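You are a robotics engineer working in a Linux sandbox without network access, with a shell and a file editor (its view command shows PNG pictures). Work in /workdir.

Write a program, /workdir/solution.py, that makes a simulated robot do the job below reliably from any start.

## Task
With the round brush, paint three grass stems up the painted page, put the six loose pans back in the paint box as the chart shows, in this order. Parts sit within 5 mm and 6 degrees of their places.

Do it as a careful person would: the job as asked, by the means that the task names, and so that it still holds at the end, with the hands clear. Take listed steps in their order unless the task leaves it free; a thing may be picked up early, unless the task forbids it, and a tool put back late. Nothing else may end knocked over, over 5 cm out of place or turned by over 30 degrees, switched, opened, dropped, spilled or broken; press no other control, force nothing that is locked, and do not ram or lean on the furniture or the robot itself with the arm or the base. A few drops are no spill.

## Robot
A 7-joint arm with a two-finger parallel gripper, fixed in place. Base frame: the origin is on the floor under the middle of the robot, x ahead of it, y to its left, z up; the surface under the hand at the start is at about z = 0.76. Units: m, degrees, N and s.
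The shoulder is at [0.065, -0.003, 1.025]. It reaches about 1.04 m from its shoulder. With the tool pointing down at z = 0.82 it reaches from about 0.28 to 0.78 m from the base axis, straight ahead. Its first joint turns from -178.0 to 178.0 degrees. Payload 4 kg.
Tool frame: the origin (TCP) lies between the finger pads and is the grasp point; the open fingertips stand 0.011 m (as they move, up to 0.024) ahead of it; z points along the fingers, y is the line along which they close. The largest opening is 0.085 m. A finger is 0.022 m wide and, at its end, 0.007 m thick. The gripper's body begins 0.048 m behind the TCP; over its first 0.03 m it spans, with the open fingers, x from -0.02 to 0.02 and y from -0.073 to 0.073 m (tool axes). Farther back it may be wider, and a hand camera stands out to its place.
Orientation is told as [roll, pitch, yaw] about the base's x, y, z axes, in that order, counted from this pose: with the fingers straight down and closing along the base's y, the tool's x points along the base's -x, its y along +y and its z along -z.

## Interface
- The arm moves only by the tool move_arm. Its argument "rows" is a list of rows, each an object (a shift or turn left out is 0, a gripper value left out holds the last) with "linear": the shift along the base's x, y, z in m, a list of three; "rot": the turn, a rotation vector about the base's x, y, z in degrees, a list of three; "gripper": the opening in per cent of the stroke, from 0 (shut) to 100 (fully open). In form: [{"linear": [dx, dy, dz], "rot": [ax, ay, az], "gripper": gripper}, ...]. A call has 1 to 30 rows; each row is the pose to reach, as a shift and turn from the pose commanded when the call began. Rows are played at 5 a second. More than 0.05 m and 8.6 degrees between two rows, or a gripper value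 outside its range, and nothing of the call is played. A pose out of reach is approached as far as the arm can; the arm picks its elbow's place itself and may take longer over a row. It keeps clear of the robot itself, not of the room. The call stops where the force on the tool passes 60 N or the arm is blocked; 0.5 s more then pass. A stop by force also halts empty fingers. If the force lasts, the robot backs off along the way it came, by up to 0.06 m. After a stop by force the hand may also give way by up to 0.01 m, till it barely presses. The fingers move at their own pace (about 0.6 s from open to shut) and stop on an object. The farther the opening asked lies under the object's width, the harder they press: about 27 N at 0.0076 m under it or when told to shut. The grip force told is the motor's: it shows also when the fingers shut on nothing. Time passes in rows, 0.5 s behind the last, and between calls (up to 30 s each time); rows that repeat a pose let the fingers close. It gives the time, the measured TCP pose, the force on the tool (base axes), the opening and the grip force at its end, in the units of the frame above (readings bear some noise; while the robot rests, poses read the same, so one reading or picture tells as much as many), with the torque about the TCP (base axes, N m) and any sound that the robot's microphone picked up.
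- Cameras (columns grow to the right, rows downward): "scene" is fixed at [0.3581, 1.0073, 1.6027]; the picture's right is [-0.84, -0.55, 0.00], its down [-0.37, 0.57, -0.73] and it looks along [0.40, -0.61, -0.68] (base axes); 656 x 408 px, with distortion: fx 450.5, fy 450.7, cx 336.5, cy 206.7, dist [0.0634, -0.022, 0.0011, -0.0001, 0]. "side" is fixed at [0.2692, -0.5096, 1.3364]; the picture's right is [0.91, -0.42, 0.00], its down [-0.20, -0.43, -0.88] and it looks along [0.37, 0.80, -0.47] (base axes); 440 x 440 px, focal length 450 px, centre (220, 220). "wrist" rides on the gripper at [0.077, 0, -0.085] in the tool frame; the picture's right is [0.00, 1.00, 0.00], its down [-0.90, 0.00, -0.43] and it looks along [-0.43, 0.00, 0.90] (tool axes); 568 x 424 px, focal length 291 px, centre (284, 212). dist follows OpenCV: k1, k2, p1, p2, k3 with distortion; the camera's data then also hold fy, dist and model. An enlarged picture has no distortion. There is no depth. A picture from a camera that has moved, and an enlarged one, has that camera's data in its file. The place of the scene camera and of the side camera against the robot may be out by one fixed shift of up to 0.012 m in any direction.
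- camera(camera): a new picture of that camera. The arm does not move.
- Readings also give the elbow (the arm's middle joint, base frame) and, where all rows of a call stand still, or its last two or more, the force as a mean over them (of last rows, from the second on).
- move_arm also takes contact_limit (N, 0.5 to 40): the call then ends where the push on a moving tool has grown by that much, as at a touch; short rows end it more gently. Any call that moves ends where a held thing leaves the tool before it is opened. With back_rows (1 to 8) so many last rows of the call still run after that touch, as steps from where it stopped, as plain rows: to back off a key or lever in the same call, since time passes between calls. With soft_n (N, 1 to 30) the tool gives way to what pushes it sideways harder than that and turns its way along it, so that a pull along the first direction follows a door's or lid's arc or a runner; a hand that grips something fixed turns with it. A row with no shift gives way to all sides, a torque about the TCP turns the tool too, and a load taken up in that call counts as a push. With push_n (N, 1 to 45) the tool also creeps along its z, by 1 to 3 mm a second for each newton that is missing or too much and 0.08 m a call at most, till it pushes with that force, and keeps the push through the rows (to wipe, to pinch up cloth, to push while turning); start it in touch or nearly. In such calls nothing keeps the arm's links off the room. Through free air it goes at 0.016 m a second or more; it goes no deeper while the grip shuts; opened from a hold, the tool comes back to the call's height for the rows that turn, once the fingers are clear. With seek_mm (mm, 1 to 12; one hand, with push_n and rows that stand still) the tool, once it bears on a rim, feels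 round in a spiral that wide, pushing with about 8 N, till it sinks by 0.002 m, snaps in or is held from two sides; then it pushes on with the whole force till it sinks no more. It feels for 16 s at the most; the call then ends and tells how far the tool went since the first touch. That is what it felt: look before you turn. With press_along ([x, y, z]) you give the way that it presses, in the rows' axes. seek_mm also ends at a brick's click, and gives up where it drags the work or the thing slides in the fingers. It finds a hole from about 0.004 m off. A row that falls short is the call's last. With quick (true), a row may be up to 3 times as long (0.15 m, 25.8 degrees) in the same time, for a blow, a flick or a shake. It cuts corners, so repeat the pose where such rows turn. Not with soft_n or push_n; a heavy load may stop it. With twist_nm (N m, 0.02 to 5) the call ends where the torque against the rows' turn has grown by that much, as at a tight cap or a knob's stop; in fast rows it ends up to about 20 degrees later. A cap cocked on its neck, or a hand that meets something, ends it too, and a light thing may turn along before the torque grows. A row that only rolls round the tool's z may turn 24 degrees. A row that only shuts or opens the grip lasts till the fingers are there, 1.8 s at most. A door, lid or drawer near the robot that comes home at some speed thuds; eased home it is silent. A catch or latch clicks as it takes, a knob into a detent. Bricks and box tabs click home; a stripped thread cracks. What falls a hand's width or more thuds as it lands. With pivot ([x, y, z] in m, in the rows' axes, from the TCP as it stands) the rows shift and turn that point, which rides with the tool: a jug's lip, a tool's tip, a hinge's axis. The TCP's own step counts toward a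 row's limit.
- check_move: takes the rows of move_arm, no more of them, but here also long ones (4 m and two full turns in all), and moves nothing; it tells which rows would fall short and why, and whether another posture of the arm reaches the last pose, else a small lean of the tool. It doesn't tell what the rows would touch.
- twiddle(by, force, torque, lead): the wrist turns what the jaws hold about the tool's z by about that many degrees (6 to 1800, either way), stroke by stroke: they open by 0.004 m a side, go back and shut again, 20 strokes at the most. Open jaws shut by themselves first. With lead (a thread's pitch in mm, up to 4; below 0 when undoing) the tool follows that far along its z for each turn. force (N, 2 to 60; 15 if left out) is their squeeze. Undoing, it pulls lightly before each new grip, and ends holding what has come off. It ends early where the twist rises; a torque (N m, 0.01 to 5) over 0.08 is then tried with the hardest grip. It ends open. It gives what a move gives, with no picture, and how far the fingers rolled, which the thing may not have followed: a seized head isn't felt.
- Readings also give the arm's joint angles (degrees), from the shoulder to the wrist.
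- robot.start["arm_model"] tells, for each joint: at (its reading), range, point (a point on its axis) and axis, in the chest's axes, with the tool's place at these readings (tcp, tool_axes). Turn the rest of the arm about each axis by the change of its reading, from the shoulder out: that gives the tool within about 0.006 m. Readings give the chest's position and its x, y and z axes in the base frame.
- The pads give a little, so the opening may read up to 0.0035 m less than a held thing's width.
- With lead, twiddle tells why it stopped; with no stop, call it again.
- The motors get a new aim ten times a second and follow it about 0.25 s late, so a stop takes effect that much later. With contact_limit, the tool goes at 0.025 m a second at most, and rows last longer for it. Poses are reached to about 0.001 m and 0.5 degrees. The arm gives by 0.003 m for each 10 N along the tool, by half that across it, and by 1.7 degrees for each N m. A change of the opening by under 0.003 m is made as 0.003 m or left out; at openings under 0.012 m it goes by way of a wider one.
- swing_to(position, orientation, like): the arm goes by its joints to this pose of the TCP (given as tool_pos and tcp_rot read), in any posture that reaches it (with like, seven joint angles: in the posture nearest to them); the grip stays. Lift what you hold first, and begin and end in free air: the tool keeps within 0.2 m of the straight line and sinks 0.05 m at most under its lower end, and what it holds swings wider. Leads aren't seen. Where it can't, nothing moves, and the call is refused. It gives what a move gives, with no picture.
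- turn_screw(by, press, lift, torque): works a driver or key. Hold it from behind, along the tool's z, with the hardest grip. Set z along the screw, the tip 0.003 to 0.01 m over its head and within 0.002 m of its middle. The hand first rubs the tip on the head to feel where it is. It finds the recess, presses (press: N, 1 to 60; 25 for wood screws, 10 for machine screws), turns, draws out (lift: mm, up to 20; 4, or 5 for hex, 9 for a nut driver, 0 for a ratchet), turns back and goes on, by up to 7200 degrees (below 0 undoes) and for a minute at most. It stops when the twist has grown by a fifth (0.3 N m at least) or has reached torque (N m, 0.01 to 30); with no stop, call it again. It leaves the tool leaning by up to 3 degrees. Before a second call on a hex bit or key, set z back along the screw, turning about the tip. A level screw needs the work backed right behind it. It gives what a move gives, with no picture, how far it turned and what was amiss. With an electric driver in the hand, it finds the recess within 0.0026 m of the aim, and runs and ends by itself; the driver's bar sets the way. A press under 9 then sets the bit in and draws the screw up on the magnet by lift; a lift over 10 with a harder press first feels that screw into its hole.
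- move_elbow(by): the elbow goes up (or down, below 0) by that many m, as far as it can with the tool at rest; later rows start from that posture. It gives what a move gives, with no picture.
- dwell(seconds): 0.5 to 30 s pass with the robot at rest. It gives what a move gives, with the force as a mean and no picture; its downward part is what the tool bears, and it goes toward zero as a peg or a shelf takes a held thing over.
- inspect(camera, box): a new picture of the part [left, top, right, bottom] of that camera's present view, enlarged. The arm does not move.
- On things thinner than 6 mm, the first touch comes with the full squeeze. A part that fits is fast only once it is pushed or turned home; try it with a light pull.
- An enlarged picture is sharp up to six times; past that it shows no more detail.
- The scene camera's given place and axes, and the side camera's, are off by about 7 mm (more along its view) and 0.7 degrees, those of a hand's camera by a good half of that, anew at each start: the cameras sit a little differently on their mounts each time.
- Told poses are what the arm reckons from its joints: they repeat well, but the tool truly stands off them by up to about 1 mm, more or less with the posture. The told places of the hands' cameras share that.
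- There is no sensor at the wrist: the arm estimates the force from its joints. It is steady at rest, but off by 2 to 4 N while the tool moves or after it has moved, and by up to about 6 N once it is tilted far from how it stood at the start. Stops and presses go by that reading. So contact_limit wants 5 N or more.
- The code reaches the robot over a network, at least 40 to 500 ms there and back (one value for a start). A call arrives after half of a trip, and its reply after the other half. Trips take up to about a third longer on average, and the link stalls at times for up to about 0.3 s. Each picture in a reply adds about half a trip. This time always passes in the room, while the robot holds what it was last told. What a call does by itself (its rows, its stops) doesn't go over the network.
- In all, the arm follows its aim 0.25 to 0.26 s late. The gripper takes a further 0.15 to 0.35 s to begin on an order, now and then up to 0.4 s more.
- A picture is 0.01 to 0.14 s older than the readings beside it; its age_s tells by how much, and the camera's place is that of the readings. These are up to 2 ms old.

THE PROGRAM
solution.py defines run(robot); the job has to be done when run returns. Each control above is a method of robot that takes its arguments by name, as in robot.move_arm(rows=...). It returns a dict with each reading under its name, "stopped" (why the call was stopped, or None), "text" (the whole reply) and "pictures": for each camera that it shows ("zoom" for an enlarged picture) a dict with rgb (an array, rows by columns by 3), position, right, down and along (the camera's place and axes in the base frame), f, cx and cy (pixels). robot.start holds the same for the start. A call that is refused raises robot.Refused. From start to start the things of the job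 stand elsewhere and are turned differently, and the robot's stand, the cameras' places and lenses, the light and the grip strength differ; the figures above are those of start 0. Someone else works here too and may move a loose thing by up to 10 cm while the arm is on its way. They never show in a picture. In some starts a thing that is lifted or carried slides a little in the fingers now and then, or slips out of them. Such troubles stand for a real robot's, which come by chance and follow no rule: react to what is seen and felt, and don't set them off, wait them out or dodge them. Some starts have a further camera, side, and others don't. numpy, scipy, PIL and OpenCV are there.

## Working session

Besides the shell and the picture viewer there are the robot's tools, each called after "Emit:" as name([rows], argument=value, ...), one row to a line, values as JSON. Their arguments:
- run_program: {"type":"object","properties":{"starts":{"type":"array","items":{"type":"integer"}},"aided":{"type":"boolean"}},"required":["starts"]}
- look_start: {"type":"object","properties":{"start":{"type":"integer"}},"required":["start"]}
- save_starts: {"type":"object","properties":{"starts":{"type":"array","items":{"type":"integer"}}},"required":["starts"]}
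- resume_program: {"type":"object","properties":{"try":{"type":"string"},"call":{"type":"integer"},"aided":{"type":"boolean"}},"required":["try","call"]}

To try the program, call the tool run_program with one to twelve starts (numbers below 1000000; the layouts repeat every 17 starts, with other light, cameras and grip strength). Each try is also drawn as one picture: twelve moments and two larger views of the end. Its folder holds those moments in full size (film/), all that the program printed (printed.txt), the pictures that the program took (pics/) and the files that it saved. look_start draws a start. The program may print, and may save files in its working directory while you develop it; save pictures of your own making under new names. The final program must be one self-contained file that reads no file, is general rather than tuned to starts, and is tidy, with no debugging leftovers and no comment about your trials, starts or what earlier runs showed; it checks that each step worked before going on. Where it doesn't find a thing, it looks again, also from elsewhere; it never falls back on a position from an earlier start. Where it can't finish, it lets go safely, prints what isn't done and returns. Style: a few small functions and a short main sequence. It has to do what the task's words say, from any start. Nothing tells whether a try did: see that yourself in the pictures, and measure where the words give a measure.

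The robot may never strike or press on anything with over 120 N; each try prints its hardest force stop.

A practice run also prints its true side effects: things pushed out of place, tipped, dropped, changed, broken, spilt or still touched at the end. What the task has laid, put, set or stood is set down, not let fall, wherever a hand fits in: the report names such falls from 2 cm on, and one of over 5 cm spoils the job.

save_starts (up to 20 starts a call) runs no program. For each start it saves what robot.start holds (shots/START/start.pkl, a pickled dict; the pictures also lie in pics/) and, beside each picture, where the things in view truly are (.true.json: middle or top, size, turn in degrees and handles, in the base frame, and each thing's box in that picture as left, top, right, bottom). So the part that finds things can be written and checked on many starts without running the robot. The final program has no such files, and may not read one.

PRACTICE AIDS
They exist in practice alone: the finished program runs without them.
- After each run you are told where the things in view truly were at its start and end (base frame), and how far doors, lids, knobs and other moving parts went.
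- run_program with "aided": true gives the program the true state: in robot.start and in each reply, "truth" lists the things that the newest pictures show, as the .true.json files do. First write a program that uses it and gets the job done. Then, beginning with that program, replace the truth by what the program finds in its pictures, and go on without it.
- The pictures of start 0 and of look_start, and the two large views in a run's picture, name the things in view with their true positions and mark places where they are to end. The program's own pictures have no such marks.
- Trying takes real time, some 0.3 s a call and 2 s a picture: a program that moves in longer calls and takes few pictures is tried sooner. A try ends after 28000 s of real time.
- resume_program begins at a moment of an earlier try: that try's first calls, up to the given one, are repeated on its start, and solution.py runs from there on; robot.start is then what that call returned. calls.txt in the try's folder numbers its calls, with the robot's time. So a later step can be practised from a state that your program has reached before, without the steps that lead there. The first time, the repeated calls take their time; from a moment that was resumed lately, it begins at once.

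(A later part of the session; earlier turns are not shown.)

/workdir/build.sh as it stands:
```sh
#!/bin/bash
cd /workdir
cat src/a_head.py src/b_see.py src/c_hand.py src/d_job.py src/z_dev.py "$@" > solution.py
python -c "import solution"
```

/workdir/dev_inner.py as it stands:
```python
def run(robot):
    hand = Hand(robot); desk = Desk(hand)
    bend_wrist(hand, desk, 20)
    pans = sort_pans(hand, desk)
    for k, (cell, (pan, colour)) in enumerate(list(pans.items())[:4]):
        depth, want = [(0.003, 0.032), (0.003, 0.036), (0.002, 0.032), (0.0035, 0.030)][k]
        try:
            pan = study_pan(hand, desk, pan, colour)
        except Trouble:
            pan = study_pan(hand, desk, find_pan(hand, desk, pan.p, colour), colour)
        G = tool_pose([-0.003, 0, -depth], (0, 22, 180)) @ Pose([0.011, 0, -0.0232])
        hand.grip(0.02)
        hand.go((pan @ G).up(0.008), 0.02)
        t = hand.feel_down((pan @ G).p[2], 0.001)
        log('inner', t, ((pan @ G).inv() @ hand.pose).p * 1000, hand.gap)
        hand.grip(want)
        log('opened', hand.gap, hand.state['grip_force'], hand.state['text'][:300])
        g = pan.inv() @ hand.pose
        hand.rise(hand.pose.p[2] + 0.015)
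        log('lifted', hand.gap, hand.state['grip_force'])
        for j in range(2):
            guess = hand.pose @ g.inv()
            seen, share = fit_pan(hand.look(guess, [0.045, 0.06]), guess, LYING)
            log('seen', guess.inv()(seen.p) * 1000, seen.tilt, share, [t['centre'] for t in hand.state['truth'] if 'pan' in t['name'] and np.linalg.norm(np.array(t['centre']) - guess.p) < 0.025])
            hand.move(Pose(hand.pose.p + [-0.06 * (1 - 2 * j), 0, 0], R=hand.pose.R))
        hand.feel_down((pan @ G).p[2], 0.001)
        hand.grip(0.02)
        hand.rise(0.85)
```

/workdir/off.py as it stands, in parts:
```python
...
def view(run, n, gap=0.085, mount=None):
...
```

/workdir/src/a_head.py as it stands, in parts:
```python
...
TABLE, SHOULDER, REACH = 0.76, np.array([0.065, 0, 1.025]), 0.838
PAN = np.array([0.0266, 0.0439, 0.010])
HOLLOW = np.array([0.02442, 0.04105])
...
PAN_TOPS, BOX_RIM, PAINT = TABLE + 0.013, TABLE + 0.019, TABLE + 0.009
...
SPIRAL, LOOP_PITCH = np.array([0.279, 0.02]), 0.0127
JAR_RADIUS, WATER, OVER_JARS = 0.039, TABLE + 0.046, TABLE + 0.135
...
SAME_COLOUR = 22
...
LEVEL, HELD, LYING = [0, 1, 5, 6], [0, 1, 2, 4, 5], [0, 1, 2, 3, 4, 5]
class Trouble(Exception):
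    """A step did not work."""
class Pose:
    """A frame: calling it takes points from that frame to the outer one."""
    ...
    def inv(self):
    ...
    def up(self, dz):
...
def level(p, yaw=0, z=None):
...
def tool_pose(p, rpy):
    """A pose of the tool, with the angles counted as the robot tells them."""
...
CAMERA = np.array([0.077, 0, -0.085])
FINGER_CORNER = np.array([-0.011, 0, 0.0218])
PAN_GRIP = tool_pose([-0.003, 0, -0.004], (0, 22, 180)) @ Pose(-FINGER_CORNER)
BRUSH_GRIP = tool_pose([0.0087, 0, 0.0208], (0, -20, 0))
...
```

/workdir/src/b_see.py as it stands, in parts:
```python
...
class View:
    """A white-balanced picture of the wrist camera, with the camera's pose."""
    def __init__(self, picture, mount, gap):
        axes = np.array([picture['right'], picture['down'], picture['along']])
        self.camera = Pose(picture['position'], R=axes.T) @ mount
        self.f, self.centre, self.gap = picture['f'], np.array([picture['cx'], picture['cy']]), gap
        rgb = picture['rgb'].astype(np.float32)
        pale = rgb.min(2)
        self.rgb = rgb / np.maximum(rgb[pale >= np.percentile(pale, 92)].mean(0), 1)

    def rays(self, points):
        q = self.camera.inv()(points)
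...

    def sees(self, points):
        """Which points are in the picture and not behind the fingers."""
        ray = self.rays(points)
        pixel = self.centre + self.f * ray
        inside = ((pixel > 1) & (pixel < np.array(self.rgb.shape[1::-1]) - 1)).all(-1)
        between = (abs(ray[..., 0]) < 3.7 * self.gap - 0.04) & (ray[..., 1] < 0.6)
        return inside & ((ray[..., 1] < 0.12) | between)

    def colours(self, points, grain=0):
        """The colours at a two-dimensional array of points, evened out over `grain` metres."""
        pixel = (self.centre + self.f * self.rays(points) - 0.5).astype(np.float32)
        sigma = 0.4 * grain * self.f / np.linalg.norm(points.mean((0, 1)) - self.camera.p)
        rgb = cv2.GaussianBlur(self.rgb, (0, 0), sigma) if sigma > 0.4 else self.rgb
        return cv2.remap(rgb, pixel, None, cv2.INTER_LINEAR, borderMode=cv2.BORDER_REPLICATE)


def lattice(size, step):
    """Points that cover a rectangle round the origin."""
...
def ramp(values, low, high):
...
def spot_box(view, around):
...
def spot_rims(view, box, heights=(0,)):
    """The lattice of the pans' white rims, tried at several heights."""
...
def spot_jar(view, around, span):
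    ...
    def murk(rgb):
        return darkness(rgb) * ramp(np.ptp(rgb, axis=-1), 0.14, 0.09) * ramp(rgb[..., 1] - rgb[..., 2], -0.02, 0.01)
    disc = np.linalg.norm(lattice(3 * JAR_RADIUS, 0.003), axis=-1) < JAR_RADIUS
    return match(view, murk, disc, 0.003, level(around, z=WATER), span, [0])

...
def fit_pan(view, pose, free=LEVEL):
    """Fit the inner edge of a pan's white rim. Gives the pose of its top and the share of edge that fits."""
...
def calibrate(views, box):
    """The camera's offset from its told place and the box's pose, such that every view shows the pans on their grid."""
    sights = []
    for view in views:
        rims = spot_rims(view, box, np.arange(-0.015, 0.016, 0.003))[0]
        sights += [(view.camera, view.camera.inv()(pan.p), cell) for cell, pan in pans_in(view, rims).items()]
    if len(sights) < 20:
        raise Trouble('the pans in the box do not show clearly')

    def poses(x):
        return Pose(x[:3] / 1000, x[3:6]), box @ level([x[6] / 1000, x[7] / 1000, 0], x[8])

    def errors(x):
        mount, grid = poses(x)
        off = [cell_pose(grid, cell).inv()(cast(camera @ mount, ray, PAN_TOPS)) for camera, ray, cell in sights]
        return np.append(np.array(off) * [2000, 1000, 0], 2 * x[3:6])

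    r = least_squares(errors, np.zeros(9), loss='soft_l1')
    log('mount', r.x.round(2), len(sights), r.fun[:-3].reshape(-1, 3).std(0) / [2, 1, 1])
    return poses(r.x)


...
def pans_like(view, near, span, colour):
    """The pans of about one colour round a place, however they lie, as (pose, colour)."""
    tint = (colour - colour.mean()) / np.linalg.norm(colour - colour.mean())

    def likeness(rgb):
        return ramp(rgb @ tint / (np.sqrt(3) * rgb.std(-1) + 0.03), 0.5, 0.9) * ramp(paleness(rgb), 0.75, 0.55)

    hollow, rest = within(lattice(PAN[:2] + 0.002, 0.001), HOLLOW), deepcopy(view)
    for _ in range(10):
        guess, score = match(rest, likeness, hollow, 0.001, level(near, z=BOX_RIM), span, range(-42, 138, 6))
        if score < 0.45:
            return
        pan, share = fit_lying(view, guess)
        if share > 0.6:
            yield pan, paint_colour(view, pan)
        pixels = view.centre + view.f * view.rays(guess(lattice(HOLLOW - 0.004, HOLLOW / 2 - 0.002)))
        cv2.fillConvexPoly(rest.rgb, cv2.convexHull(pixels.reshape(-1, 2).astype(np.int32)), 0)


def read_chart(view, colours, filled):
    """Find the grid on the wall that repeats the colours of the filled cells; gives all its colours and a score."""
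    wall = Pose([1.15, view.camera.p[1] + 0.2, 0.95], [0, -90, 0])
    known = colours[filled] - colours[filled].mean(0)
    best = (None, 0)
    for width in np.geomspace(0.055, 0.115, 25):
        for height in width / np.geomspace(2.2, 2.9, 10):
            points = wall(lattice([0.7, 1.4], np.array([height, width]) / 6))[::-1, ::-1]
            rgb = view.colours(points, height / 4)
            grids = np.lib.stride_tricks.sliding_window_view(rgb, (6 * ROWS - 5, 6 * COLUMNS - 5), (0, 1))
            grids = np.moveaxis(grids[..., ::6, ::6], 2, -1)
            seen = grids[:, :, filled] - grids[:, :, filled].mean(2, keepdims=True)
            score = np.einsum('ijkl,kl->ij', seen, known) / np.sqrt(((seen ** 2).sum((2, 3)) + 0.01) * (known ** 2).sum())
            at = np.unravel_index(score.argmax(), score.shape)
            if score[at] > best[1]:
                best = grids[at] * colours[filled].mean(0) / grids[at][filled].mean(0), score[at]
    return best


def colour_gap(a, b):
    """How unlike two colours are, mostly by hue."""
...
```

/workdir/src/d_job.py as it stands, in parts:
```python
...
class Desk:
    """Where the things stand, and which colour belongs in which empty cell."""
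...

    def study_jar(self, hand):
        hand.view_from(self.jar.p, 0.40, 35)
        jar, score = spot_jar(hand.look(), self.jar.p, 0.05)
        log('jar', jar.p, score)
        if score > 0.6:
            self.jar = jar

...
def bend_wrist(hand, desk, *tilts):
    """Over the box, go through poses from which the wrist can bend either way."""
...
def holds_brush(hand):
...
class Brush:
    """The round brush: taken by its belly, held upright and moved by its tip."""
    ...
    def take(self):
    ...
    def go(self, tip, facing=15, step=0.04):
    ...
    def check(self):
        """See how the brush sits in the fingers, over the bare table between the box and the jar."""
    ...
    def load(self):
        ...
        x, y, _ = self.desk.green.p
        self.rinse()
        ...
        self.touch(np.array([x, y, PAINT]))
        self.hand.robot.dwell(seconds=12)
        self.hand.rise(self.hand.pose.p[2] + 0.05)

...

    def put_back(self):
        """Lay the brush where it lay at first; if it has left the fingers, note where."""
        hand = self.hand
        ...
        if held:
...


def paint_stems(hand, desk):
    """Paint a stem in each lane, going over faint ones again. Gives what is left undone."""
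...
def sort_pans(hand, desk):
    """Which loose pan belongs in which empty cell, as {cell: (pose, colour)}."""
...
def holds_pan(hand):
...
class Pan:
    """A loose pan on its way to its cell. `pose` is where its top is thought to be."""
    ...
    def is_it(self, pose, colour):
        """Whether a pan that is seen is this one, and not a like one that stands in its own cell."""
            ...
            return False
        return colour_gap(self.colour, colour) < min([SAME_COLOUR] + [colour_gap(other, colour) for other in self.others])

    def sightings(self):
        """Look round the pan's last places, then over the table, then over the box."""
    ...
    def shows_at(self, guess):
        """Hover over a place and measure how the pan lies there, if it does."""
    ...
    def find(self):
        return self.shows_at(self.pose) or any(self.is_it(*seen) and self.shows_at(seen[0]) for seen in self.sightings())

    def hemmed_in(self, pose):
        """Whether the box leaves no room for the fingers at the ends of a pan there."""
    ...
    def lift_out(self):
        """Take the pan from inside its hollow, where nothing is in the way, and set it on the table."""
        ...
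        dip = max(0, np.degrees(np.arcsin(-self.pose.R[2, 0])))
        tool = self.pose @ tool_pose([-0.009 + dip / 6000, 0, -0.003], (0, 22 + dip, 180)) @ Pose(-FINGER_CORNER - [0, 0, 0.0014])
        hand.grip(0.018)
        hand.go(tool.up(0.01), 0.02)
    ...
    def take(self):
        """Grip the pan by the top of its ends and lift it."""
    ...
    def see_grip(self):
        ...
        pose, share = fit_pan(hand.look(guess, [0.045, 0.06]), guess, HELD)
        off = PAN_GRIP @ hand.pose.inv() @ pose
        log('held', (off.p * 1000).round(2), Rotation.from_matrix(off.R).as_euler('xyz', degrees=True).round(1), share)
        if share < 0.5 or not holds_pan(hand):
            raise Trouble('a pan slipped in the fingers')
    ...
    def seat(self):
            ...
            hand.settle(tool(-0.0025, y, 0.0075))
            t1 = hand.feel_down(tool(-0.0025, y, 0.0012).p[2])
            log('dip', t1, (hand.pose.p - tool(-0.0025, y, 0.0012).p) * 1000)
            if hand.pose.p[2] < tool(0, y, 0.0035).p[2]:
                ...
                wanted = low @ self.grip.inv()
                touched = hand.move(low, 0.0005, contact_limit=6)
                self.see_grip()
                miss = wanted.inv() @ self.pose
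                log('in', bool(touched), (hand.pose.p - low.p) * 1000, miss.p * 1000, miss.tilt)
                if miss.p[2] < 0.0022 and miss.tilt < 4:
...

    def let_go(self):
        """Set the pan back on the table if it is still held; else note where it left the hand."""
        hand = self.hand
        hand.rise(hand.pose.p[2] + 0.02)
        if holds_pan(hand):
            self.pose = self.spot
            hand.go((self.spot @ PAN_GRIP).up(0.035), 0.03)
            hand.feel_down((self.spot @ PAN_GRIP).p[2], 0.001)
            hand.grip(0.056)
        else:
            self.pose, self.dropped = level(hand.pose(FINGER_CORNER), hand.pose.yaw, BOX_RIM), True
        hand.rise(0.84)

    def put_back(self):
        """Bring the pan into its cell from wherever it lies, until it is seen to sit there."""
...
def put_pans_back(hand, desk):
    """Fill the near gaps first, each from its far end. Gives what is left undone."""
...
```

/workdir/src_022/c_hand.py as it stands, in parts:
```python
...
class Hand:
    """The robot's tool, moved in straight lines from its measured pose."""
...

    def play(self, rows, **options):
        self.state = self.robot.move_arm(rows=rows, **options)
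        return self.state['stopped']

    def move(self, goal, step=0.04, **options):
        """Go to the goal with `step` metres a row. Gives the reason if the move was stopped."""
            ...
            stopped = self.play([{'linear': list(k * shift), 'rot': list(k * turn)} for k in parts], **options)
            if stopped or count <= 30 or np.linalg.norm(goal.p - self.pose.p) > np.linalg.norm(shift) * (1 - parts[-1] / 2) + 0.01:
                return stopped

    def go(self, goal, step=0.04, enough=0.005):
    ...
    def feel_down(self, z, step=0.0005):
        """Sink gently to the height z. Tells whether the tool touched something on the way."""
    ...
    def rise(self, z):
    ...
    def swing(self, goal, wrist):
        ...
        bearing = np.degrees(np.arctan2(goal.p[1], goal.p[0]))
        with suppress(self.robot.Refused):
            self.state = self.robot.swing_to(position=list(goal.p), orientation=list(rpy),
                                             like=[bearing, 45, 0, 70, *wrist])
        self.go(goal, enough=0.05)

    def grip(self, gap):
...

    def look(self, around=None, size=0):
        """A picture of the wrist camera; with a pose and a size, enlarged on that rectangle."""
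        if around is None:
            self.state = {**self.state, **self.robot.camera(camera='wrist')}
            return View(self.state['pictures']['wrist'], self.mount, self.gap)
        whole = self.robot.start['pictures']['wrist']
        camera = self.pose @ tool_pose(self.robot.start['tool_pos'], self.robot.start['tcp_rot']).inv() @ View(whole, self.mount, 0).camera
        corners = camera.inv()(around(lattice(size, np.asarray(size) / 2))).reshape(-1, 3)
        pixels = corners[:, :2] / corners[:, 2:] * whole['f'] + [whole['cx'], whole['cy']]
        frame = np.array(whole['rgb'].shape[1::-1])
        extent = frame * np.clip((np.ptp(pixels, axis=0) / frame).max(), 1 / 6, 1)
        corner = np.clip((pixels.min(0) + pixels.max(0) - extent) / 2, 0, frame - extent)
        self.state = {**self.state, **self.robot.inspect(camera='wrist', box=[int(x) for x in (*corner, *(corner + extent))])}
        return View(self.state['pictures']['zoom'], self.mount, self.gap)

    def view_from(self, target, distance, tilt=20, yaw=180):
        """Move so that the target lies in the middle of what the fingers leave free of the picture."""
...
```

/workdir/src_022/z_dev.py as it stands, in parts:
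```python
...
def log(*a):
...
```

```bash
cd /workdir && cat > dev_deep.py <<'E'

def run(robot):
    hand = Hand(robot); desk = Desk(hand)
    bend_wrist(hand, desk, 20)
    loose = sort_pans(hand, desk)
    pans = [Pan(hand, desk, c, loose) for c in loose]
    DEEP = PAN_GRIP.up(-0.0045)
    for k in range(24):
        p = pans[k % 6]
        try:
            if not p.find(): continue
            if p.hemmed_in(p.pose): p.lift_out(); p.find()
            spot = level(p.pose.p, p.pose.yaw, 0.77)
            hand.go((spot @ DEEP).up(0.012), 0.02); hand.feel_down((spot @ DEEP).p[2], 0.002); hand.grip(PAN[1] - 0.008)
            p.grip = spot.inv() @ hand.pose; g0 = p.grip
            hand.rise(hand.pose.p[2] + 0.026)
            hand.go(Pose([-0.07, 0.1 * (1 if spot.p[1] < 0.25 else -1), 0.026]) @ spot @ g0, 0.03)
            hand.go(Pose([-0.05, 0, 0.026]) @ spot @ g0, 0.03)
            hand.go(Pose([0, 0, 0.02]) @ spot @ g0, 0.01)
            guess = hand.pose @ g0.inv()
            v = hand.look(guess, [0.045, 0.06])
            pose, share = max((fit_pan(v, guess.up(dz), HELD) for dz in (0, -0.004, -0.007)), key=lambda f: f[1])
            log('SLID', (guess.inv()(pose.p) * 1000).round(1), round(pose.tilt), round(share, 2), hand.gap)
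            hand.feel_down((spot @ g0).p[2], 0.002); hand.grip(0.056); hand.rise(0.83)
        except Trouble as t:
            log('SLID out', t); hand.rise(0.84); p.pose = level(hand.pose(FINGER_CORNER), p.pose.yaw, 0.77)
E
./build.sh dev_deep.py
```

```text
(no output)
```

Emit:
run_program(starts=[2,17], aided=true)

```text
start 2: the program ran to its end; ended at 588 s after 373 calls; force stops 0; side effects: none; picture: runs/026_start2/film.png
truly, at the start (base frame, m): round brush middle [0.521, 0.507, 0.775], turned 85.0 degrees; painted page middle [0.659, 0.5, 0.769], turned to -0.0 degrees (shut 0.0, open 180.0); orange paint pan middle [0.481, 0.132, 0.765], turned 3.0 degrees; scarlet paint pan middle [0.46, 0.327, 0.765], turned 22.0 degrees; olive green paint pan middle [0.459, 0.258, 0.765], turned 15.0 degrees; lemon yellow paint pan middle [0.474, 0.053, 0.765], turned -2.0 degrees; sky blue paint pan middle [0.457, 0.414, 0.765], turned -23.0 degrees; mint green paint pan middle [0.452, 0.193, 0.765], turned -18.0 degrees; white paint pan middle [0.54, 0.172, 0.768], turned -95.0 degrees; forest green paint pan middle [0.544, 0.216, 0.768], turned -95.0 degrees; blue grey paint pan middle [0.567, 0.167, 0.768], turned -95.0 degrees; ochre yellow paint pan middle [0.548, 0.261, 0.768], turned -95.0 degrees; pine green paint pan middle [0.571, 0.212, 0.768], turned -95.0 degrees; raw umber paint pan middle [0.594, 0.165, 0.768], turned -95.0 degrees; black paint pan middle [0.598, 0.209, 0.768], turned -95.0 degrees; crimson paint pan middle [0.552, 0.305, 0.768], turned -95.0 degrees
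truly, at the end (base frame, m): round brush middle [0.521, 0.507, 0.775], turned 85.0 degrees; painted page middle [0.659, 0.5, 0.769], turned to -0.0 degrees (shut 0.0, open 180.0); orange paint pan middle [0.458, 0.133, 0.765], turned 5.0 degrees; scarlet paint pan middle [0.46, 0.325, 0.765], turned 23.0 degrees; olive green paint pan middle [0.458, 0.256, 0.765], turned 15.0 degrees; lemon yellow paint pan middle [0.472, 0.055, 0.765], turned 0.0 degrees; sky blue paint pan middle [0.456, 0.412, 0.765], turned -23.0 degrees; mint green paint pan middle [0.403, 0.231, 0.765], turned -17.0 degrees; white paint pan middle [0.54, 0.172, 0.768], turned -95.0 degrees; postcard block middle [0.565, -0.045, 0.764], turned -94.0 degrees; blue grey paint pan middle [0.567, 0.167, 0.768], turned -95.0 degrees; raw umber paint pan middle [0.594, 0.165, 0.768], turned -95.0 degrees; flat wash brush middle [0.63, 0.075, 0.766], turned -2.0 degrees; mop brush middle [0.638, 0.048, 0.765], turned 1.0 degrees; forest green paint pan middle [0.544, 0.216, 0.768], turned -95.0 degrees; burnt sienna paint pan middle [0.621, 0.162, 0.768], turned -95.0 degrees
truly, parts that move: painted page turns from 0 (shut) to 180 (open) degrees: -0 at the start, -0 to -0 on the way, -0 at the end

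start 17: the program ran to its end; ended at 535 s after 365 calls; force stops 0; side effects: none; picture: runs/026_start17/film.png
truly, at the start (base frame, m): round brush middle [0.621, 0.456, 0.775], turned 92.0 degrees; painted page middle [0.759, 0.466, 0.769], turned to -0.0 degrees (shut 0.0, open 180.0); orange paint pan middle [0.573, 0.05, 0.765], turned 12.0 degrees; scarlet paint pan middle [0.548, 0.296, 0.765], turned -12.0 degrees; olive green paint pan middle [0.566, 0.225, 0.765], turned -17.0 degrees; lemon yellow paint pan middle [0.545, -0.017, 0.765], turned 3.0 degrees; sky blue paint pan middle [0.547, 0.358, 0.765], turned -24.0 degrees; mint green paint pan middle [0.581, 0.135, 0.765], turned -4.0 degrees; crimson paint pan middle [0.652, 0.255, 0.768], turned -95.0 degrees; ochre yellow paint pan middle [0.648, 0.211, 0.768], turned -95.0 degrees; forest green paint pan middle [0.644, 0.166, 0.768], turned -95.0 degrees; rose madder paint pan middle [0.679, 0.254, 0.768], turned -95.0 degrees; white paint pan middle [0.64, 0.122, 0.768], turned -95.0 degrees; pine green paint pan middle [0.671, 0.162, 0.768], turned -95.0 degrees; carmine paint pan middle [0.706, 0.249, 0.768], turned -95.0 degrees; blue grey paint pan middle [0.667, 0.117, 0.768], turned -95.0 degrees
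truly, at the end (base frame, m): round brush middle [0.621, 0.456, 0.775], turned 92.0 degrees; painted page middle [0.759, 0.466, 0.769], turned to -0.0 degrees (shut 0.0, open 180.0); orange paint pan middle [0.439, 0.163, 0.765], turned 15.0 degrees; scarlet paint pan middle [0.553, 0.294, 0.765], turned -12.0 degrees; olive green paint pan middle [0.529, 0.267, 0.765], turned -15.0 degrees; lemon yellow paint pan middle [0.551, -0.015, 0.765], turned 4.0 degrees; sky blue paint pan middle [0.547, 0.353, 0.765], turned -24.0 degrees; mint green paint pan middle [0.568, 0.133, 0.765], turned -3.0 degrees; postcard block middle [0.665, -0.095, 0.764], turned -94.0 degrees; white paint pan middle [0.64, 0.122, 0.768], turned -95.0 degrees; blue grey paint pan middle [0.667, 0.117, 0.768], turned -95.0 degrees; flat wash brush middle [0.73, 0.025, 0.766], turned -2.0 degrees; raw umber paint pan middle [0.694, 0.115, 0.768], turned -95.0 degrees; mop brush middle [0.738, -0.002, 0.765], turned 1.0 degrees; forest green paint pan middle [0.644, 0.166, 0.768], turned -95.0 degrees; burnt sienna paint pan middle [0.721, 0.112, 0.768], turned -95.0 degrees
truly, parts that move: painted page turns from 0 (shut) to 180 (open) degrees: -0 at the start, -0 to -0 on the way, -0 at the end
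```

```bash
cd /workdir && for s in 2 17; do grep SLID runs/026_start$s/log.txt | cut -c5-50 | paste - - - ; echo; done
```

```text
 [-0.4  0.9 -0.5] 1 0.93 0.043	 [ 0.3  0.6 -0.8] 1 1.0 0.043	 [-0.2  1.  -0.5] 3 0.89 0.043
 [ 0.5  2.  -0.3] 2 0.93 0.043	 [-0.2  0.6 -2.2] 4 0.82 0.043	 [-0.4  0.6 -0.7] 1 0.93 0.043
 [-0.4  0.6 -0.8] 1 0.96 0.043	 [ 0.9 -0.4 -1.1] 21 0.39 0.043	 [ 0.2  0.2 -0.6] 3 0.96 0.043
 [-0.2  0.9 -0.5] 3 0.93 0.043	 [ 0.5 -0.1 -0.9] 1 0.86 0.043	 [-0.9 -1.1 -0.6] 1 0.93 0.043
 [ 0.1  0.5 -0.9] 1 0.93 0.043	 [ 0.  -0.  -0.9] 1 1.0 0.043	 [ 0.   0.8 -0.2] 3 0.89 0.043
 [-0.3  0.3 -0.3] 3 0.93 0.043	 [-0.  -0.  -0.6] 1 0.93 0.043	 [-0.8  0.5 -0.5] 0 0.89 0.043
 [-0.5  0.4 -0.5] 1 0.89 0.043	 [ 0.1  0.6 -1.1] 1 1.0 0.043	 [ 0.5  0.  -0.5] 3 1.0 0.043
 [-0.2  0.8 -0.6] 3 0.93 0.043	 [-0.2 -0.2 -0.9] 1 0.82 0.043	 [ 0.1  1.2 -0.4] 2 0.89 0.043

 [-0.3 -1.  -0.8] 0 0.93 0.044	 [-0.3 -1.4 -0.6] 1 0.96 0.044	 [ 0.2 -0.9 -0.1] 2 0.79 0.044
 [-0.3 -1.2 -0.2] 1 0.96 0.044	 [-0.2 -0.6 -0.7] 1 0.75 0.044	 [-0.  -1.5 -0.2] 1 0.96 0.044
 [ 0.  -1.4 -0.1] 0 0.86 0.044	 [ 0.1 -0.9 -0.4] 1 0.89 0.044	 [ 0.1 -0.4 -0.1] 2 0.93 0.044
 [-0.6 -2.5  0. ] 1 0.96 0.044	 [-0.2 -0.8 -0.6] 1 0.86 0.044	 [ 0.  -1.3 -0.4] 1 0.93 0.044
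 out stopped in row 1: the held thing left the	 [-0.3 -1.5 -0.9] 0 0.96 0.044	 [ 0.  -0.4  0.3] 2 0.93 0.044
 [-0.  -0.9 -0.3] 1 0.96 0.044	 out stopped in row 5: the held thing left the	 [-0.6 -1.2 -0.1] 1 0.82 0.044
 out stopped in row 5: the held thing left the	 [-0.1 -1.4 -0.6] 1 0.93 0.044	 [-0.1 -0.3  0. ] 2 0.93 0.044
 [-0.5 -2.  -0.4] 1 0.96 0.044	 out stopped in row 4: the held thing left the	 [-0.  -1.1 -0.2] 2 0.93 0.044
```

```bash
cd /workdir && grep -B4 '~.*left the tool' runs/026_start17/log.txt | cut -c1-130; cat > dev_brush.py <<'E'

def run(robot):
    hand = Hand(robot); desk = Desk(hand)
    brush = Brush(hand, desk)
    for k in range(14):
        try:
            if not holds_brush(hand):
                brush.take()
            brush.go([*desk.green.p[:2], OVER_JARS])
            brush.check()
            brush.put_back()
            log('LOOP ok')
        except Trouble as trouble:
            log('TROUBLE', trouble, hand.pose.p, hand.state['t'])
            robot.camera(camera='scene')
            with suppress(Trouble):
                brush.put_back()
    hand.rise(0.95)
E
./build.sh dev_brush.py
```

```text
  ~ 314.8 [0.5064, 0.0681, 0.7977] [0.0, 22.2, -76.1] F [1.3, -0.1, 1.8] gap 0.056 q [-41, 64, -66, 98, 43, 55, 69]   
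  ~ 316.6 [0.5071, 0.0682, 0.7859] [0.1, 22.2, -76.1] F [1.3, -0.4, 1.8] gap 0.056 q [-41, 65, -65, 99, 44, 54, 69]   
  ~ 318.7 [0.5071, 0.0682, 0.786] [0.0, 22.2, -75.7] F [1.7, -0.2, 1.9] gap 0.044 q [-41, 66, -65, 98, 44, 54, 70]   
  ~ 319.7 [0.5074, 0.0682, 0.8121] [0.1, 22.2, -75.6] F [0.9, 0.7, -0.1] gap 0.043 q [-41, 63, -67, 98, 41, 57, 70]   
  ~ 320.3 [0.5033, 0.0737, 0.8122] [0.1, 22.2, -75.6] F [1.1, -0.2, 0.1] gap 0.033 q [-41, 63, -67, 99, 41, 56, 69] stopped in row
--
  ~ 387.9 [0.569, 0.2244, 0.7865] [-0.2, 22.0, -107.1] F [1.1, -0.1, 0.8] gap 0.044 q [-15, 57, -49, 96, 40, 32, 27]   
  ~ 388.9 [0.569, 0.2253, 0.8123] [-0.1, 22.0, -107.1] F [2.3, 0.9, 0.7] gap 0.044 q [-16, 55, -51, 95, 38, 36, 28]   
  ~ 390.5 [0.4991, 0.3233, 0.8123] [-0.1, 21.9, -106.7] F [0.7, -1.2, 1.9] gap 0.044 q [-1, 50, -46, 102, 40, 27, 11]   
  ~ 391.9 [0.5194, 0.2243, 0.8127] [-0.5, 22.1, -107.3] F [0.2, 0.5, 0.4] gap 0.044 q [-17, 50, -50, 105, 39, 29, 22]   
  ~ 393.9 [0.5692, 0.2253, 0.8058] [0.0, 22.1, -107.0] F [1.0, -0.5, 1.2] gap 0.036 q [-16, 55, -51, 96, 39, 35, 27] stopped in ro
--
  ~ 429.4 [0.5093, 0.0654, 0.7974] [0.1, 22.1, -73.1] F [0.6, -0.4, 1.5] gap 0.056 q [-40, 64, -65, 97, 41, 56, 74]   
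  ~ 431.2 [0.5098, 0.0652, 0.7861] [0.2, 22.1, -73.1] F [2.2, -0.1, 1.6] gap 0.056 q [-40, 65, -64, 97, 42, 55, 74]   
  ~ 433.3 [0.5099, 0.0651, 0.7862] [0.2, 22.1, -73.1] F [2.4, -0.5, 1.7] gap 0.044 q [-40, 65, -64, 97, 42, 55, 74]   
  ~ 434.5 [0.5095, 0.0653, 0.8124] [0.2, 22.1, -73.1] F [3.5, 0.0, 1.5] gap 0.044 q [-41, 63, -66, 96, 40, 58, 74]   
  ~ 436.5 [0.4394, 0.165, 0.8123] [0.1, 22.0, -73.2] F [2.2, 0.3, 0.5] gap 0.033 q [-32, 57, -65, 110, 42, 44, 57] stopped in row 
SLID out stopped in row 5: the held thing left the tool; the commanded pose is now the measured one
  ~ 437.1 [0.4391, 0.1652, 0.8233] [0.2, 22.0, -73.1] F [1.9, 0.6, 0.3] gap 0.036 q [-32, 56, -66, 110, 40, 45, 57] stopped in row
--
  ~ 508.0 [0.5574, 0.2265, 0.7972] [0.2, 22.0, -103.2] F [1.1, 0.0, 1.2] gap 0.056 q [-15, 55, -50, 97, 38, 33, 32]   
  ~ 509.8 [0.5579, 0.2259, 0.7863] [0.2, 22.0, -103.1] F [0.9, -0.1, 2.2] gap 0.056 q [-15, 56, -49, 97, 38, 32, 32]   
  ~ 511.9 [0.5579, 0.2258, 0.7863] [0.2, 22.0, -103.2] F [0.9, -0.1, 2.1] gap 0.044 q [-15, 56, -49, 97, 38, 32, 32]   
  ~ 512.9 [0.5575, 0.2262, 0.812] [0.2, 21.9, -103.1] F [1.9, 0.0, -0.4] gap 0.044 q [-16, 54, -51, 97, 36, 35, 32]   
  ~ 514.3 [0.5054, 0.3005, 0.8122] [0.3, 22.0, -103.1] F [-0.1, -0.6, 1.3] gap 0.036 q [-5, 50, -47, 102, 38, 28, 19] stopped in r
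```

Emit:
run_program(starts=[17,2], aided=true)

```text
start 17: the program ran to its end; ended at 753 s after 373 calls; force stops 0; side effects: none; picture: runs/027_start17/film.png
truly, at the start (base frame, m): round brush middle [0.621, 0.456, 0.775], turned 92.0 degrees; painted page middle [0.759, 0.466, 0.769], turned to -0.0 degrees (shut 0.0, open 180.0); orange paint pan middle [0.573, 0.05, 0.765], turned 12.0 degrees; scarlet paint pan middle [0.548, 0.296, 0.765], turned -12.0 degrees; olive green paint pan middle [0.566, 0.225, 0.765], turned -17.0 degrees; lemon yellow paint pan middle [0.545, -0.017, 0.765], turned 3.0 degrees; sky blue paint pan middle [0.547, 0.358, 0.765], turned -24.0 degrees; mint green paint pan middle [0.581, 0.135, 0.765], turned -4.0 degrees; crimson paint pan middle [0.652, 0.255, 0.768], turned -95.0 degrees; ochre yellow paint pan middle [0.648, 0.211, 0.768], turned -95.0 degrees; forest green paint pan middle [0.644, 0.166, 0.768], turned -95.0 degrees; rose madder paint pan middle [0.679, 0.254, 0.768], turned -95.0 degrees; white paint pan middle [0.64, 0.122, 0.768], turned -95.0 degrees; pine green paint pan middle [0.671, 0.162, 0.768], turned -95.0 degrees; carmine paint pan middle [0.706, 0.249, 0.768], turned -95.0 degrees; blue grey paint pan middle [0.667, 0.117, 0.768], turned -95.0 degrees
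truly, at the end (base frame, m): round brush middle [0.621, 0.458, 0.775], turned 93.0 degrees; painted page middle [0.76, 0.466, 0.769], turned to -0.0 degrees (shut 0.0, open 180.0); orange paint pan middle [0.573, 0.05, 0.765], turned 12.0 degrees; scarlet paint pan middle [0.548, 0.296, 0.765], turned -12.0 degrees; olive green paint pan middle [0.566, 0.225, 0.765], turned -17.0 degrees; lemon yellow paint pan middle [0.545, -0.017, 0.765], turned 3.0 degrees; sky blue paint pan middle [0.547, 0.358, 0.765], turned -24.0 degrees; mint green paint pan middle [0.581, 0.135, 0.765], turned -4.0 degrees; sketchbook middle [0.759, 0.47, 0.769], turned -88.0 degrees; crimson paint pan middle [0.652, 0.255, 0.768], turned -95.0 degrees; rose madder paint pan middle [0.679, 0.254, 0.768], turned -95.0 degrees; carmine paint pan middle [0.706, 0.249, 0.768], turned -95.0 degrees; vermilion paint pan middle [0.734, 0.249, 0.768], turned -95.0 degrees; ochre yellow paint pan middle [0.648, 0.211, 0.768], turned -95.0 degrees; red paint pan middle [0.761, 0.246, 0.768], turned -95.0 degrees; sketchbook cover middle [0.75, 0.695, 0.762], turned to 180.0 degrees (shut 0.0, open 180.0)
truly, parts that move: painted page turns from 0 (shut) to 180 (open) degrees: -0 at the start, -0 to -0 on the way, -0 at the end; sketchbook cover turns from 0 (shut) to 180 (open) degrees: 180 at the start, 180 to 180 on the way, 180 at the end

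start 2: the program ran to its end; ended at 825 s after 377 calls; force stops 0; side effects: none; picture: runs/027_start2/film.png
truly, at the start (base frame, m): round brush middle [0.521, 0.507, 0.775], turned 85.0 degrees; painted page middle [0.659, 0.5, 0.769], turned to -0.0 degrees (shut 0.0, open 180.0); orange paint pan middle [0.481, 0.132, 0.765], turned 3.0 degrees; scarlet paint pan middle [0.46, 0.327, 0.765], turned 22.0 degrees; olive green paint pan middle [0.459, 0.258, 0.765], turned 15.0 degrees; lemon yellow paint pan middle [0.474, 0.053, 0.765], turned -2.0 degrees; sky blue paint pan middle [0.457, 0.414, 0.765], turned -23.0 degrees; mint green paint pan middle [0.452, 0.193, 0.765], turned -18.0 degrees; white paint pan middle [0.54, 0.172, 0.768], turned -95.0 degrees; forest green paint pan middle [0.544, 0.216, 0.768], turned -95.0 degrees; blue grey paint pan middle [0.567, 0.167, 0.768], turned -95.0 degrees; ochre yellow paint pan middle [0.548, 0.261, 0.768], turned -95.0 degrees; pine green paint pan middle [0.571, 0.212, 0.768], turned -95.0 degrees; raw umber paint pan middle [0.594, 0.165, 0.768], turned -95.0 degrees; black paint pan middle [0.598, 0.209, 0.768], turned -95.0 degrees; crimson paint pan middle [0.552, 0.305, 0.768], turned -95.0 degrees
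truly, at the end (base frame, m): round brush middle [0.521, 0.507, 0.775], turned 85.0 degrees; painted page middle [0.659, 0.5, 0.769], turned to -0.0 degrees (shut 0.0, open 180.0); orange paint pan middle [0.481, 0.132, 0.765], turned 3.0 degrees; scarlet paint pan middle [0.46, 0.327, 0.765], turned 22.0 degrees; olive green paint pan middle [0.459, 0.258, 0.765], turned 15.0 degrees; lemon yellow paint pan middle [0.474, 0.053, 0.765], turned -2.0 degrees; sky blue paint pan middle [0.457, 0.414, 0.765], turned -23.0 degrees; mint green paint pan middle [0.452, 0.193, 0.765], turned -18.0 degrees; sketchbook middle [0.66, 0.504, 0.769], turned -95.0 degrees; crimson paint pan middle [0.552, 0.305, 0.768], turned -95.0 degrees; rose madder paint pan middle [0.579, 0.304, 0.768], turned -95.0 degrees; carmine paint pan middle [0.606, 0.299, 0.768], turned -95.0 degrees; vermilion paint pan middle [0.634, 0.299, 0.768], turned -95.0 degrees; ochre yellow paint pan middle [0.548, 0.261, 0.768], turned -95.0 degrees; red paint pan middle [0.661, 0.296, 0.768], turned -95.0 degrees; sketchbook cover middle [0.678, 0.728, 0.762], turned to 180.0 degrees (shut 0.0, open 180.0)
truly, parts that move: painted page turns from 0 (shut) to 180 (open) degrees: -0 at the start, -0 to -0 on the way, -0 at the end; sketchbook cover turns from 0 (shut) to 180 (open) degrees: 180 at the start, 180 to 180 on the way, 180 at the end
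```

```bash
cd /workdir && for s in 17 2; do grep -E '^(TROUBLE|LOOP|swivel|brush again)' runs/027_start$s/log.txt | cut -c1-150 | awk '{printf "%s; ", $0} /LOOP|TROUBLE/{print ""}'; echo; done
```

```text
brush again [0.6213 0.46   0.775 ] 92.0 0.897; swivel -1.0 0.0 0.958; LOOP ok; 
brush again [0.6206 0.4591 0.775 ] 92.0 0.899; swivel -0.75 0.0 0.965; LOOP ok; 
brush again [0.6213 0.46   0.775 ] 92.5 0.894; swivel -1.25 0.0 0.958; LOOP ok; 
brush again [0.6213 0.4599 0.775 ] 92.5 0.901; swivel 3.75 0.0 0.958; LOOP ok; 
brush again [0.6207 0.4592 0.775 ] 92.0 0.9; swivel 3.25 0.0 0.977; LOOP ok; 
brush again [0.6211 0.4646 0.775 ] 92.5 0.885; swivel -0.25 0.0 0.964; LOOP ok; 
brush again [0.6213 0.4619 0.775 ] 92.5 0.894; swivel 3.25 0.0 0.978; LOOP ok; 
brush again [0.6213 0.4612 0.775 ] 92.5 0.89; swivel -0.25 0.0 0.939; LOOP ok; 
brush again [0.6212 0.4633 0.775 ] 92.5 0.889; swivel -0.75 0.0 0.94; LOOP ok; 
brush again [0.6213 0.4606 0.775 ] 92.5 0.899; swivel -0.75 0.0 0.963; LOOP ok; 
brush again [0.6213 0.4592 0.775 ] 92.0 0.893; swivel -0.25 0.0 0.955; LOOP ok; 
brush again [0.622  0.4606 0.775 ] 92.5 0.901; swivel 0.25 0.0 0.96; LOOP ok; 
brush again [0.6207 0.4605 0.775 ] 93.0 0.887; swivel -0.75 0.0 0.941; LOOP ok; 
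brush again [0.6219 0.462  0.775 ] 92.5 0.891; swivel 2.0 0.0 0.978; LOOP ok; 

brush again [0.5208 0.5068 0.775 ] 84.5 0.869; swivel 1.25 0.0 0.963; LOOP ok; 
brush again [0.5197 0.5082 0.775 ] 84.5 0.883; swivel 0.25 0.0 0.958; LOOP ok; 
brush again [0.5202 0.5061 0.775 ] 84.5 0.882; swivel 0.75 0.0 0.968; LOOP ok; 
brush again [0.5204 0.5081 0.775 ] 84.5 0.864; swivel 5.25 0.0 0.958; LOOP ok; 
brush again [0.5204 0.5081 0.775 ] 84.5 0.887; swivel 0.75 0.0 0.97; LOOP ok; 
brush again [0.5194 0.5055 0.775 ] 84.5 0.89; swivel 1.75 0.0 0.962; LOOP ok; 
brush again [0.5199 0.5101 0.775 ] 84.5 0.875; swivel 8.5 0.0 0.958; LOOP ok; 
brush again [0.5198 0.5093 0.775 ] 84.5 0.873; swivel 9.25 0.0 0.941; LOOP ok; 
brush again [0.5202 0.5134 0.775 ] 84.5 0.875; swivel -0.75 0.0 0.948; LOOP ok; 
brush again [0.5211 0.5087 0.775 ] 85.0 0.871; swivel 2.0 0.0 0.958; LOOP ok; 
brush again [0.5194 0.5061 0.775 ] 85.0 0.89; swivel 0.25 0.0 0.943; LOOP ok; 
brush again [0.5201 0.506  0.775 ] 84.5 0.875; swivel 4.75 0.0 0.958; LOOP ok; 
brush again [0.5213 0.5106 0.775 ] 85.0 0.87; swivel 3.75 0.0 0.958; LOOP ok; 
brush again [0.5198 0.5081 0.775 ] 84.5 0.872; swivel 1.5 0.0 0.959; LOOP ok; 
```

```bash
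cd /workdir && python - <<'E'
c = open('src/c_hand.py').read()
c = c.replace('''    def play(self, rows, **options):
        self.state = self.robot.move_arm(rows=rows, **options)
        return self.state['stopped']
''', '''    def call(self, control, **arguments):
        try:
            self.state = {**self.state, **control(**arguments)}
        except self.robot.Refused as refusal:
            raise Trouble(refusal) from None

    def play(self, rows, **options):
        self.call(self.robot.move_arm, rows=rows, **options)
        return self.state['stopped']
''')
c = c.replace('''            if stopped or count <= 30 or np.linalg.norm(goal.p - self.pose.p) > np.linalg.norm(shift) * (1 - parts[-1] / 2) + 0.01:
                return stopped
''', '''            stuck = np.linalg.norm(goal.p - self.pose.p) > np.linalg.norm(shift) * (1 - parts[-1] / 2) + 0.01
            if stopped or stuck or count <= 30:
                return stopped
''')
c = c.replace('''        with suppress(self.robot.Refused):
            self.state = self.robot.swing_to(position=list(goal.p), orientation=list(rpy),
                                             like=[bearing, 45, 0, 70, *wrist])
''', '''        with suppress(Trouble):
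            self.call(self.robot.swing_to, position=list(goal.p), orientation=list(rpy), like=[bearing, 45, 0, 70, *wrist])
''')
old = c[c.index("    def look(self"):c.index("    def view_from")]
c = c.replace(old, '''    def look(self, around=None, size=0):
        """A picture of the wrist camera; with a pose and a size, enlarged on that rectangle."""
        if around is None:
            self.call(self.robot.camera, camera='wrist')
            return View(self.state['pictures']['wrist'], self.mount, self.gap)
        start = self.robot.start
        whole = View(start['pictures']['wrist'], self.mount, 0)
        whole.camera = self.pose @ tool_pose(start['tool_pos'], start['tcp_rot']).inv() @ whole.camera
        pixels = whole.pixels(around(lattice(size, np.asarray(size) / 2))).reshape(-1, 2)
        extent = whole.frame * np.clip((np.ptp(pixels, axis=0) / whole.frame).max(), 1 / 6, 1)
        corner = np.clip((pixels.min(0) + pixels.max(0) - extent) / 2, 0, whole.frame - extent)
        self.call(self.robot.inspect, camera='wrist', box=[int(x) for x in (*corner, *(corner + extent))])
        return View(self.state['pictures']['zoom'], self.mount, self.gap)

''')
c = c.replace('''    def look(self''', '''    def leave(self):
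        """Set down whatever is still held, and lift the hand clear."""
        if self.gap < 0.05 and self.state['grip_force'] > 5:
            self.feel_down(TABLE + 0.02, 0.002)
            self.grip(self.gap + 0.015)
        self.rise(0.95)

    def look(self''')
open('src/c_hand.py','w').write(c)

b = open('src/b_see.py').read()
b = b.replace('''        self.rgb = rgb / np.maximum(rgb[pale >= np.percentile(pale, 92)].mean(0), 1)
''', '''        self.rgb = rgb / np.maximum(rgb[pale >= np.percentile(pale, 92)].mean(0), 1)
        self.frame = np.array(rgb.shape[1::-1])
''')
b = b.replace('''    def sees(self, points):''', '''    def pixels(self, points):
        return self.centre + self.f * self.rays(points)

    def sees(self, points):''')
b = b.replace('''        ray = self.rays(points)
        pixel = self.centre + self.f * ray
        inside = ((pixel > 1) & (pixel < np.array(self.rgb.shape[1::-1]) - 1)).all(-1)
''', '''        ray, pixel = self.rays(points), self.pixels(points)
        inside = ((pixel > 1) & (pixel < self.frame - 1)).all(-1)
''')
b = b.replace("pixel = (self.centre + self.f * self.rays(points) - 0.5).astype(np.float32)", "pixel = (self.pixels(points) - 0.5).astype(np.float32)")
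b = b.replace("pixels = view.centre + view.f * view.rays(guess(lattice(HOLLOW - 0.004, HOLLOW / 2 - 0.002)))", "pixels = view.pixels(guess(lattice(HOLLOW - 0.004, HOLLOW / 2 - 0.002)))")
b = b.replace('''    r = least_squares(errors, np.zeros(9), loss='soft_l1')
    log('mount', r.x.round(2), len(sights), r.fun[:-3].reshape(-1, 3).std(0) / [2, 1, 1])
    return poses(r.x)
''', '''    best = least_squares(errors, np.zeros(9), loss='soft_l1')
    log('mount', best.x.round(2), len(sights), best.fun[:-3].reshape(-1, 3).std(0) / [2, 1, 1])
    return poses(best.x)
''')
open('src/b_see.py','w').write(b)

d = open('src/d_job.py').read()
d = d.replace('''        off = PAN_GRIP @ hand.pose.inv() @ pose
        log('held', (off.p * 1000).round(2), Rotation.from_matrix(off.R).as_euler('xyz', degrees=True).round(1), share)
''', '''        log('held', ((off := PAN_GRIP @ hand.pose.inv() @ pose).p * 1000).round(2), Rotation.from_matrix(off.R).as_euler('xyz', degrees=True).round(1), share)
''')
d = d.replace("t1 = hand.feel_down(", "hand.feel_down(").replace("log('dip', t1,", "log('dip', bool(hand.state['stopped']),")
d = d.replace("touched = hand.move(low", "hand.move(low").replace("log('in', bool(touched), ", "log('in', ")
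d = d.replace("self.hand.robot.dwell(seconds=12)", "self.hand.call(self.hand.robot.dwell, seconds=12)")
old = d[d.index("    def let_go(self):"):d.index("    def put_back(self):\n        \"\"\"Bring the pan")]
d = d.replace(old, '''    def let_go(self):
        """Set the pan back on the table if it is still held; else note where it left the hand."""
        hand = self.hand
        hand.rise(hand.pose.p[2] + 0.02)
        if holds_pan(hand) and not hand.move((self.spot @ PAN_GRIP).up(0.035), 0.03):
            hand.feel_down((self.spot @ PAN_GRIP).p[2], 0.001)
            hand.grip(0.056)
            self.pose = self.spot
        else:
            hand.grip(0.018)
            self.pose, self.dropped = level(hand.pose(FINGER_CORNER), hand.pose.yaw, BOX_RIM), True
        hand.rise(0.84)

''')
d = d.replace('''            except Trouble as trouble:
                log('TROUBLE', trouble)
                with suppress(Trouble):
                    self.let_go()
''', '''            except Trouble:
                log('TROUBLE', __import__('sys').exc_info()[1])
                self.let_go()
''')
old = d[d.index("def run(robot):"):]
d = d.replace(old, '''def run(robot):
    hand, undone = Hand(robot), []
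    try:
        desk = Desk(hand)
        undone += paint_stems(hand, desk)
        undone += put_pans_back(hand, desk)
    except Trouble as trouble:
        undone.append(f'the job was broken off ({trouble})')
    hand.leave()
    print('Not done: ' + '; '.join(undone) if undone else 'Done.')
''')
open('src/d_job.py','w').write(d)
E
cat > final.sh <<'E'
#!/bin/bash
cd /workdir
cat src/a_head.py src/b_see.py src/c_hand.py src/d_job.py | grep -v '^ *log(' > solution.py
python -c "import solution"; python -m pyflakes solution.py 2>/dev/null; awk 'length>120{print FILENAME": "FNR": "length}' solution.py; wc -l solution.py
E
chmod +x final.sh; ./final.sh; grep -n 'log' solution.py; grep -h "grip_force" runs/023_start2/log.txt | head -2; tail -3 runs/027_start2/calls.txt
```

```text
solution.py: 195: 123
solution.py: 350: 122
solution.py: 461: 123
solution.py: 792: 122
solution.py: 818: 121
solution.py: 834: 130
952 solution.py
195:        return ramp(cv2.morphologyEx(rgb.max(-1), cv2.MORPH_BLACKHAT, np.ones((int(LOOP_PITCH / step) + 1, 1))), 0.02, 0.2)
307:    blobs = cv2.morphologyEx(blobs.astype(np.uint8), cv2.MORPH_OPEN, np.ones((3, 3)))
grip_force: 0.1
grip_force: 0.0
375 821.5 s move_arm
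376 823.6 s move_arm
377 824.7 s move_arm
```

```bash
cd /workdir && python - <<'E'
c = open('src/c_hand.py').read()
c = c.replace("if self.gap < 0.05 and self.state['grip_force'] > 5:", "if 0.005 < self.gap < 0.05 and self.state['grip_force'] > 5:")
c = c.replace("self.call(self.robot.swing_to, position=list(goal.p), orientation=list(rpy), like=[bearing, 45, 0, 70, *wrist])", "self.call(self.robot.swing_to, position=list(goal.p), orientation=list(rpy),\n                      like=[bearing, 45, 0, 70, *wrist])")
open('src/c_hand.py','w').write(c)
b = open('src/b_see.py').read()
b = b.replace("""        return ramp(cv2.morphologyEx(rgb.max(-1), cv2.MORPH_BLACKHAT, np.ones((int(LOOP_PITCH / step) + 1, 1))), 0.02, 0.2)
""", """        one_pitch = np.ones((int(LOOP_PITCH / step) + 1, 1))
        return ramp(cv2.morphologyEx(rgb.max(-1), cv2.MORPH_BLACKHAT, one_pitch), 0.02, 0.2)

""")
b = b.replace("""ramp(rgb[..., 1] - rgb[..., 2], -0.02, 0.01)
""", """ramp(rgb[..., 1] - rgb[..., 2], -0.02, 0.01)

""")
b = b.replace("""            score = np.einsum('ijkl,kl->ij', seen, known) / np.sqrt(((seen ** 2).sum((2, 3)) + 0.01) * (known ** 2).sum())
""", """            spread = np.sqrt(((seen ** 2).sum((2, 3)) + 0.01) * (known ** 2).sum())
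            score = np.einsum('ijkl,kl->ij', seen, known) / spread
""")
b = b.replace('''"""The camera's offset from its told place and the box's pose, such that every view shows the pans on their grid."""''', '''"""The camera's offset from its told place, and the box's pose: every view has to show the pans on one grid."""''')
open('src/b_see.py','w').write(b)
d = open('src/d_job.py').read()
d = d.replace("""        return colour_gap(self.colour, colour) < min([SAME_COLOUR] + [colour_gap(other, colour) for other in self.others])
""", """        return colour_gap(self.colour, colour) < min([SAME_COLOUR] + [colour_gap(c, colour) for c in self.others])
""")
d = d.replace("""        return self.shows_at(self.pose) or any(self.is_it(*seen) and self.shows_at(seen[0]) for seen in self.sightings())
""", """        likely = (pose for pose, colour in self.sightings() if self.is_it(pose, colour))
        return self.shows_at(self.pose) or any(map(self.shows_at, likely))
""")
d = d.replace("""        tool = self.pose @ tool_pose([-0.009 + dip / 6000, 0, -0.003], (0, 22 + dip, 180)) @ Pose(-FINGER_CORNER - [0, 0, 0.0014])
""", """        corner = tool_pose([-0.009 + dip / 6000, 0, -0.003], (0, 22 + dip, 180))
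        tool = self.pose @ corner @ Pose(-NARROW_CORNER)
""")
d = d.replace("""    def study_jar(self, hand):""", """    def check_box(self, hand):
        \"\"\"Look at the box anew, in case it has been pushed.\"\"\"
        hand.view_from(self.box.p, 0.32, 10, self.box.yaw + 180)
        view = hand.look()
        box, score = spot_box(view, self.box.p)
        box = spot_rims(view, box)[0]
        log('check box', self.box.inv()(box.p) * 1000, box.yaw - self.box.yaw, score)
        if score > 0.6 and (np.linalg.norm(box.p - self.box.p) > 0.004 or abs(box.yaw - self.box.yaw) > 2):
            self.box = box

    def study_jar(self, hand):""")
d = d.replace("""                self.let_go()
        return False""", """                self.let_go()
                self.desk.check_box(self.hand)
        return False""")
open('src/d_job.py','w').write(d)
a = open('src/a_head.py').read()
a = a.replace("FINGER_CORNER = np.array([-0.011, 0, 0.0218])\n", "FINGER_CORNER = np.array([-0.011, 0, 0.0218])  # with the fingers as wide apart as a pan is long\nNARROW_CORNER = np.array([-0.011, 0, 0.0232])  # with the fingers inside its hollow\n")
open('src/a_head.py','w').write(a)
E
./final.sh; ./build.sh; cp solution.py cand_028.py
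```

```text
970 solution.py
```

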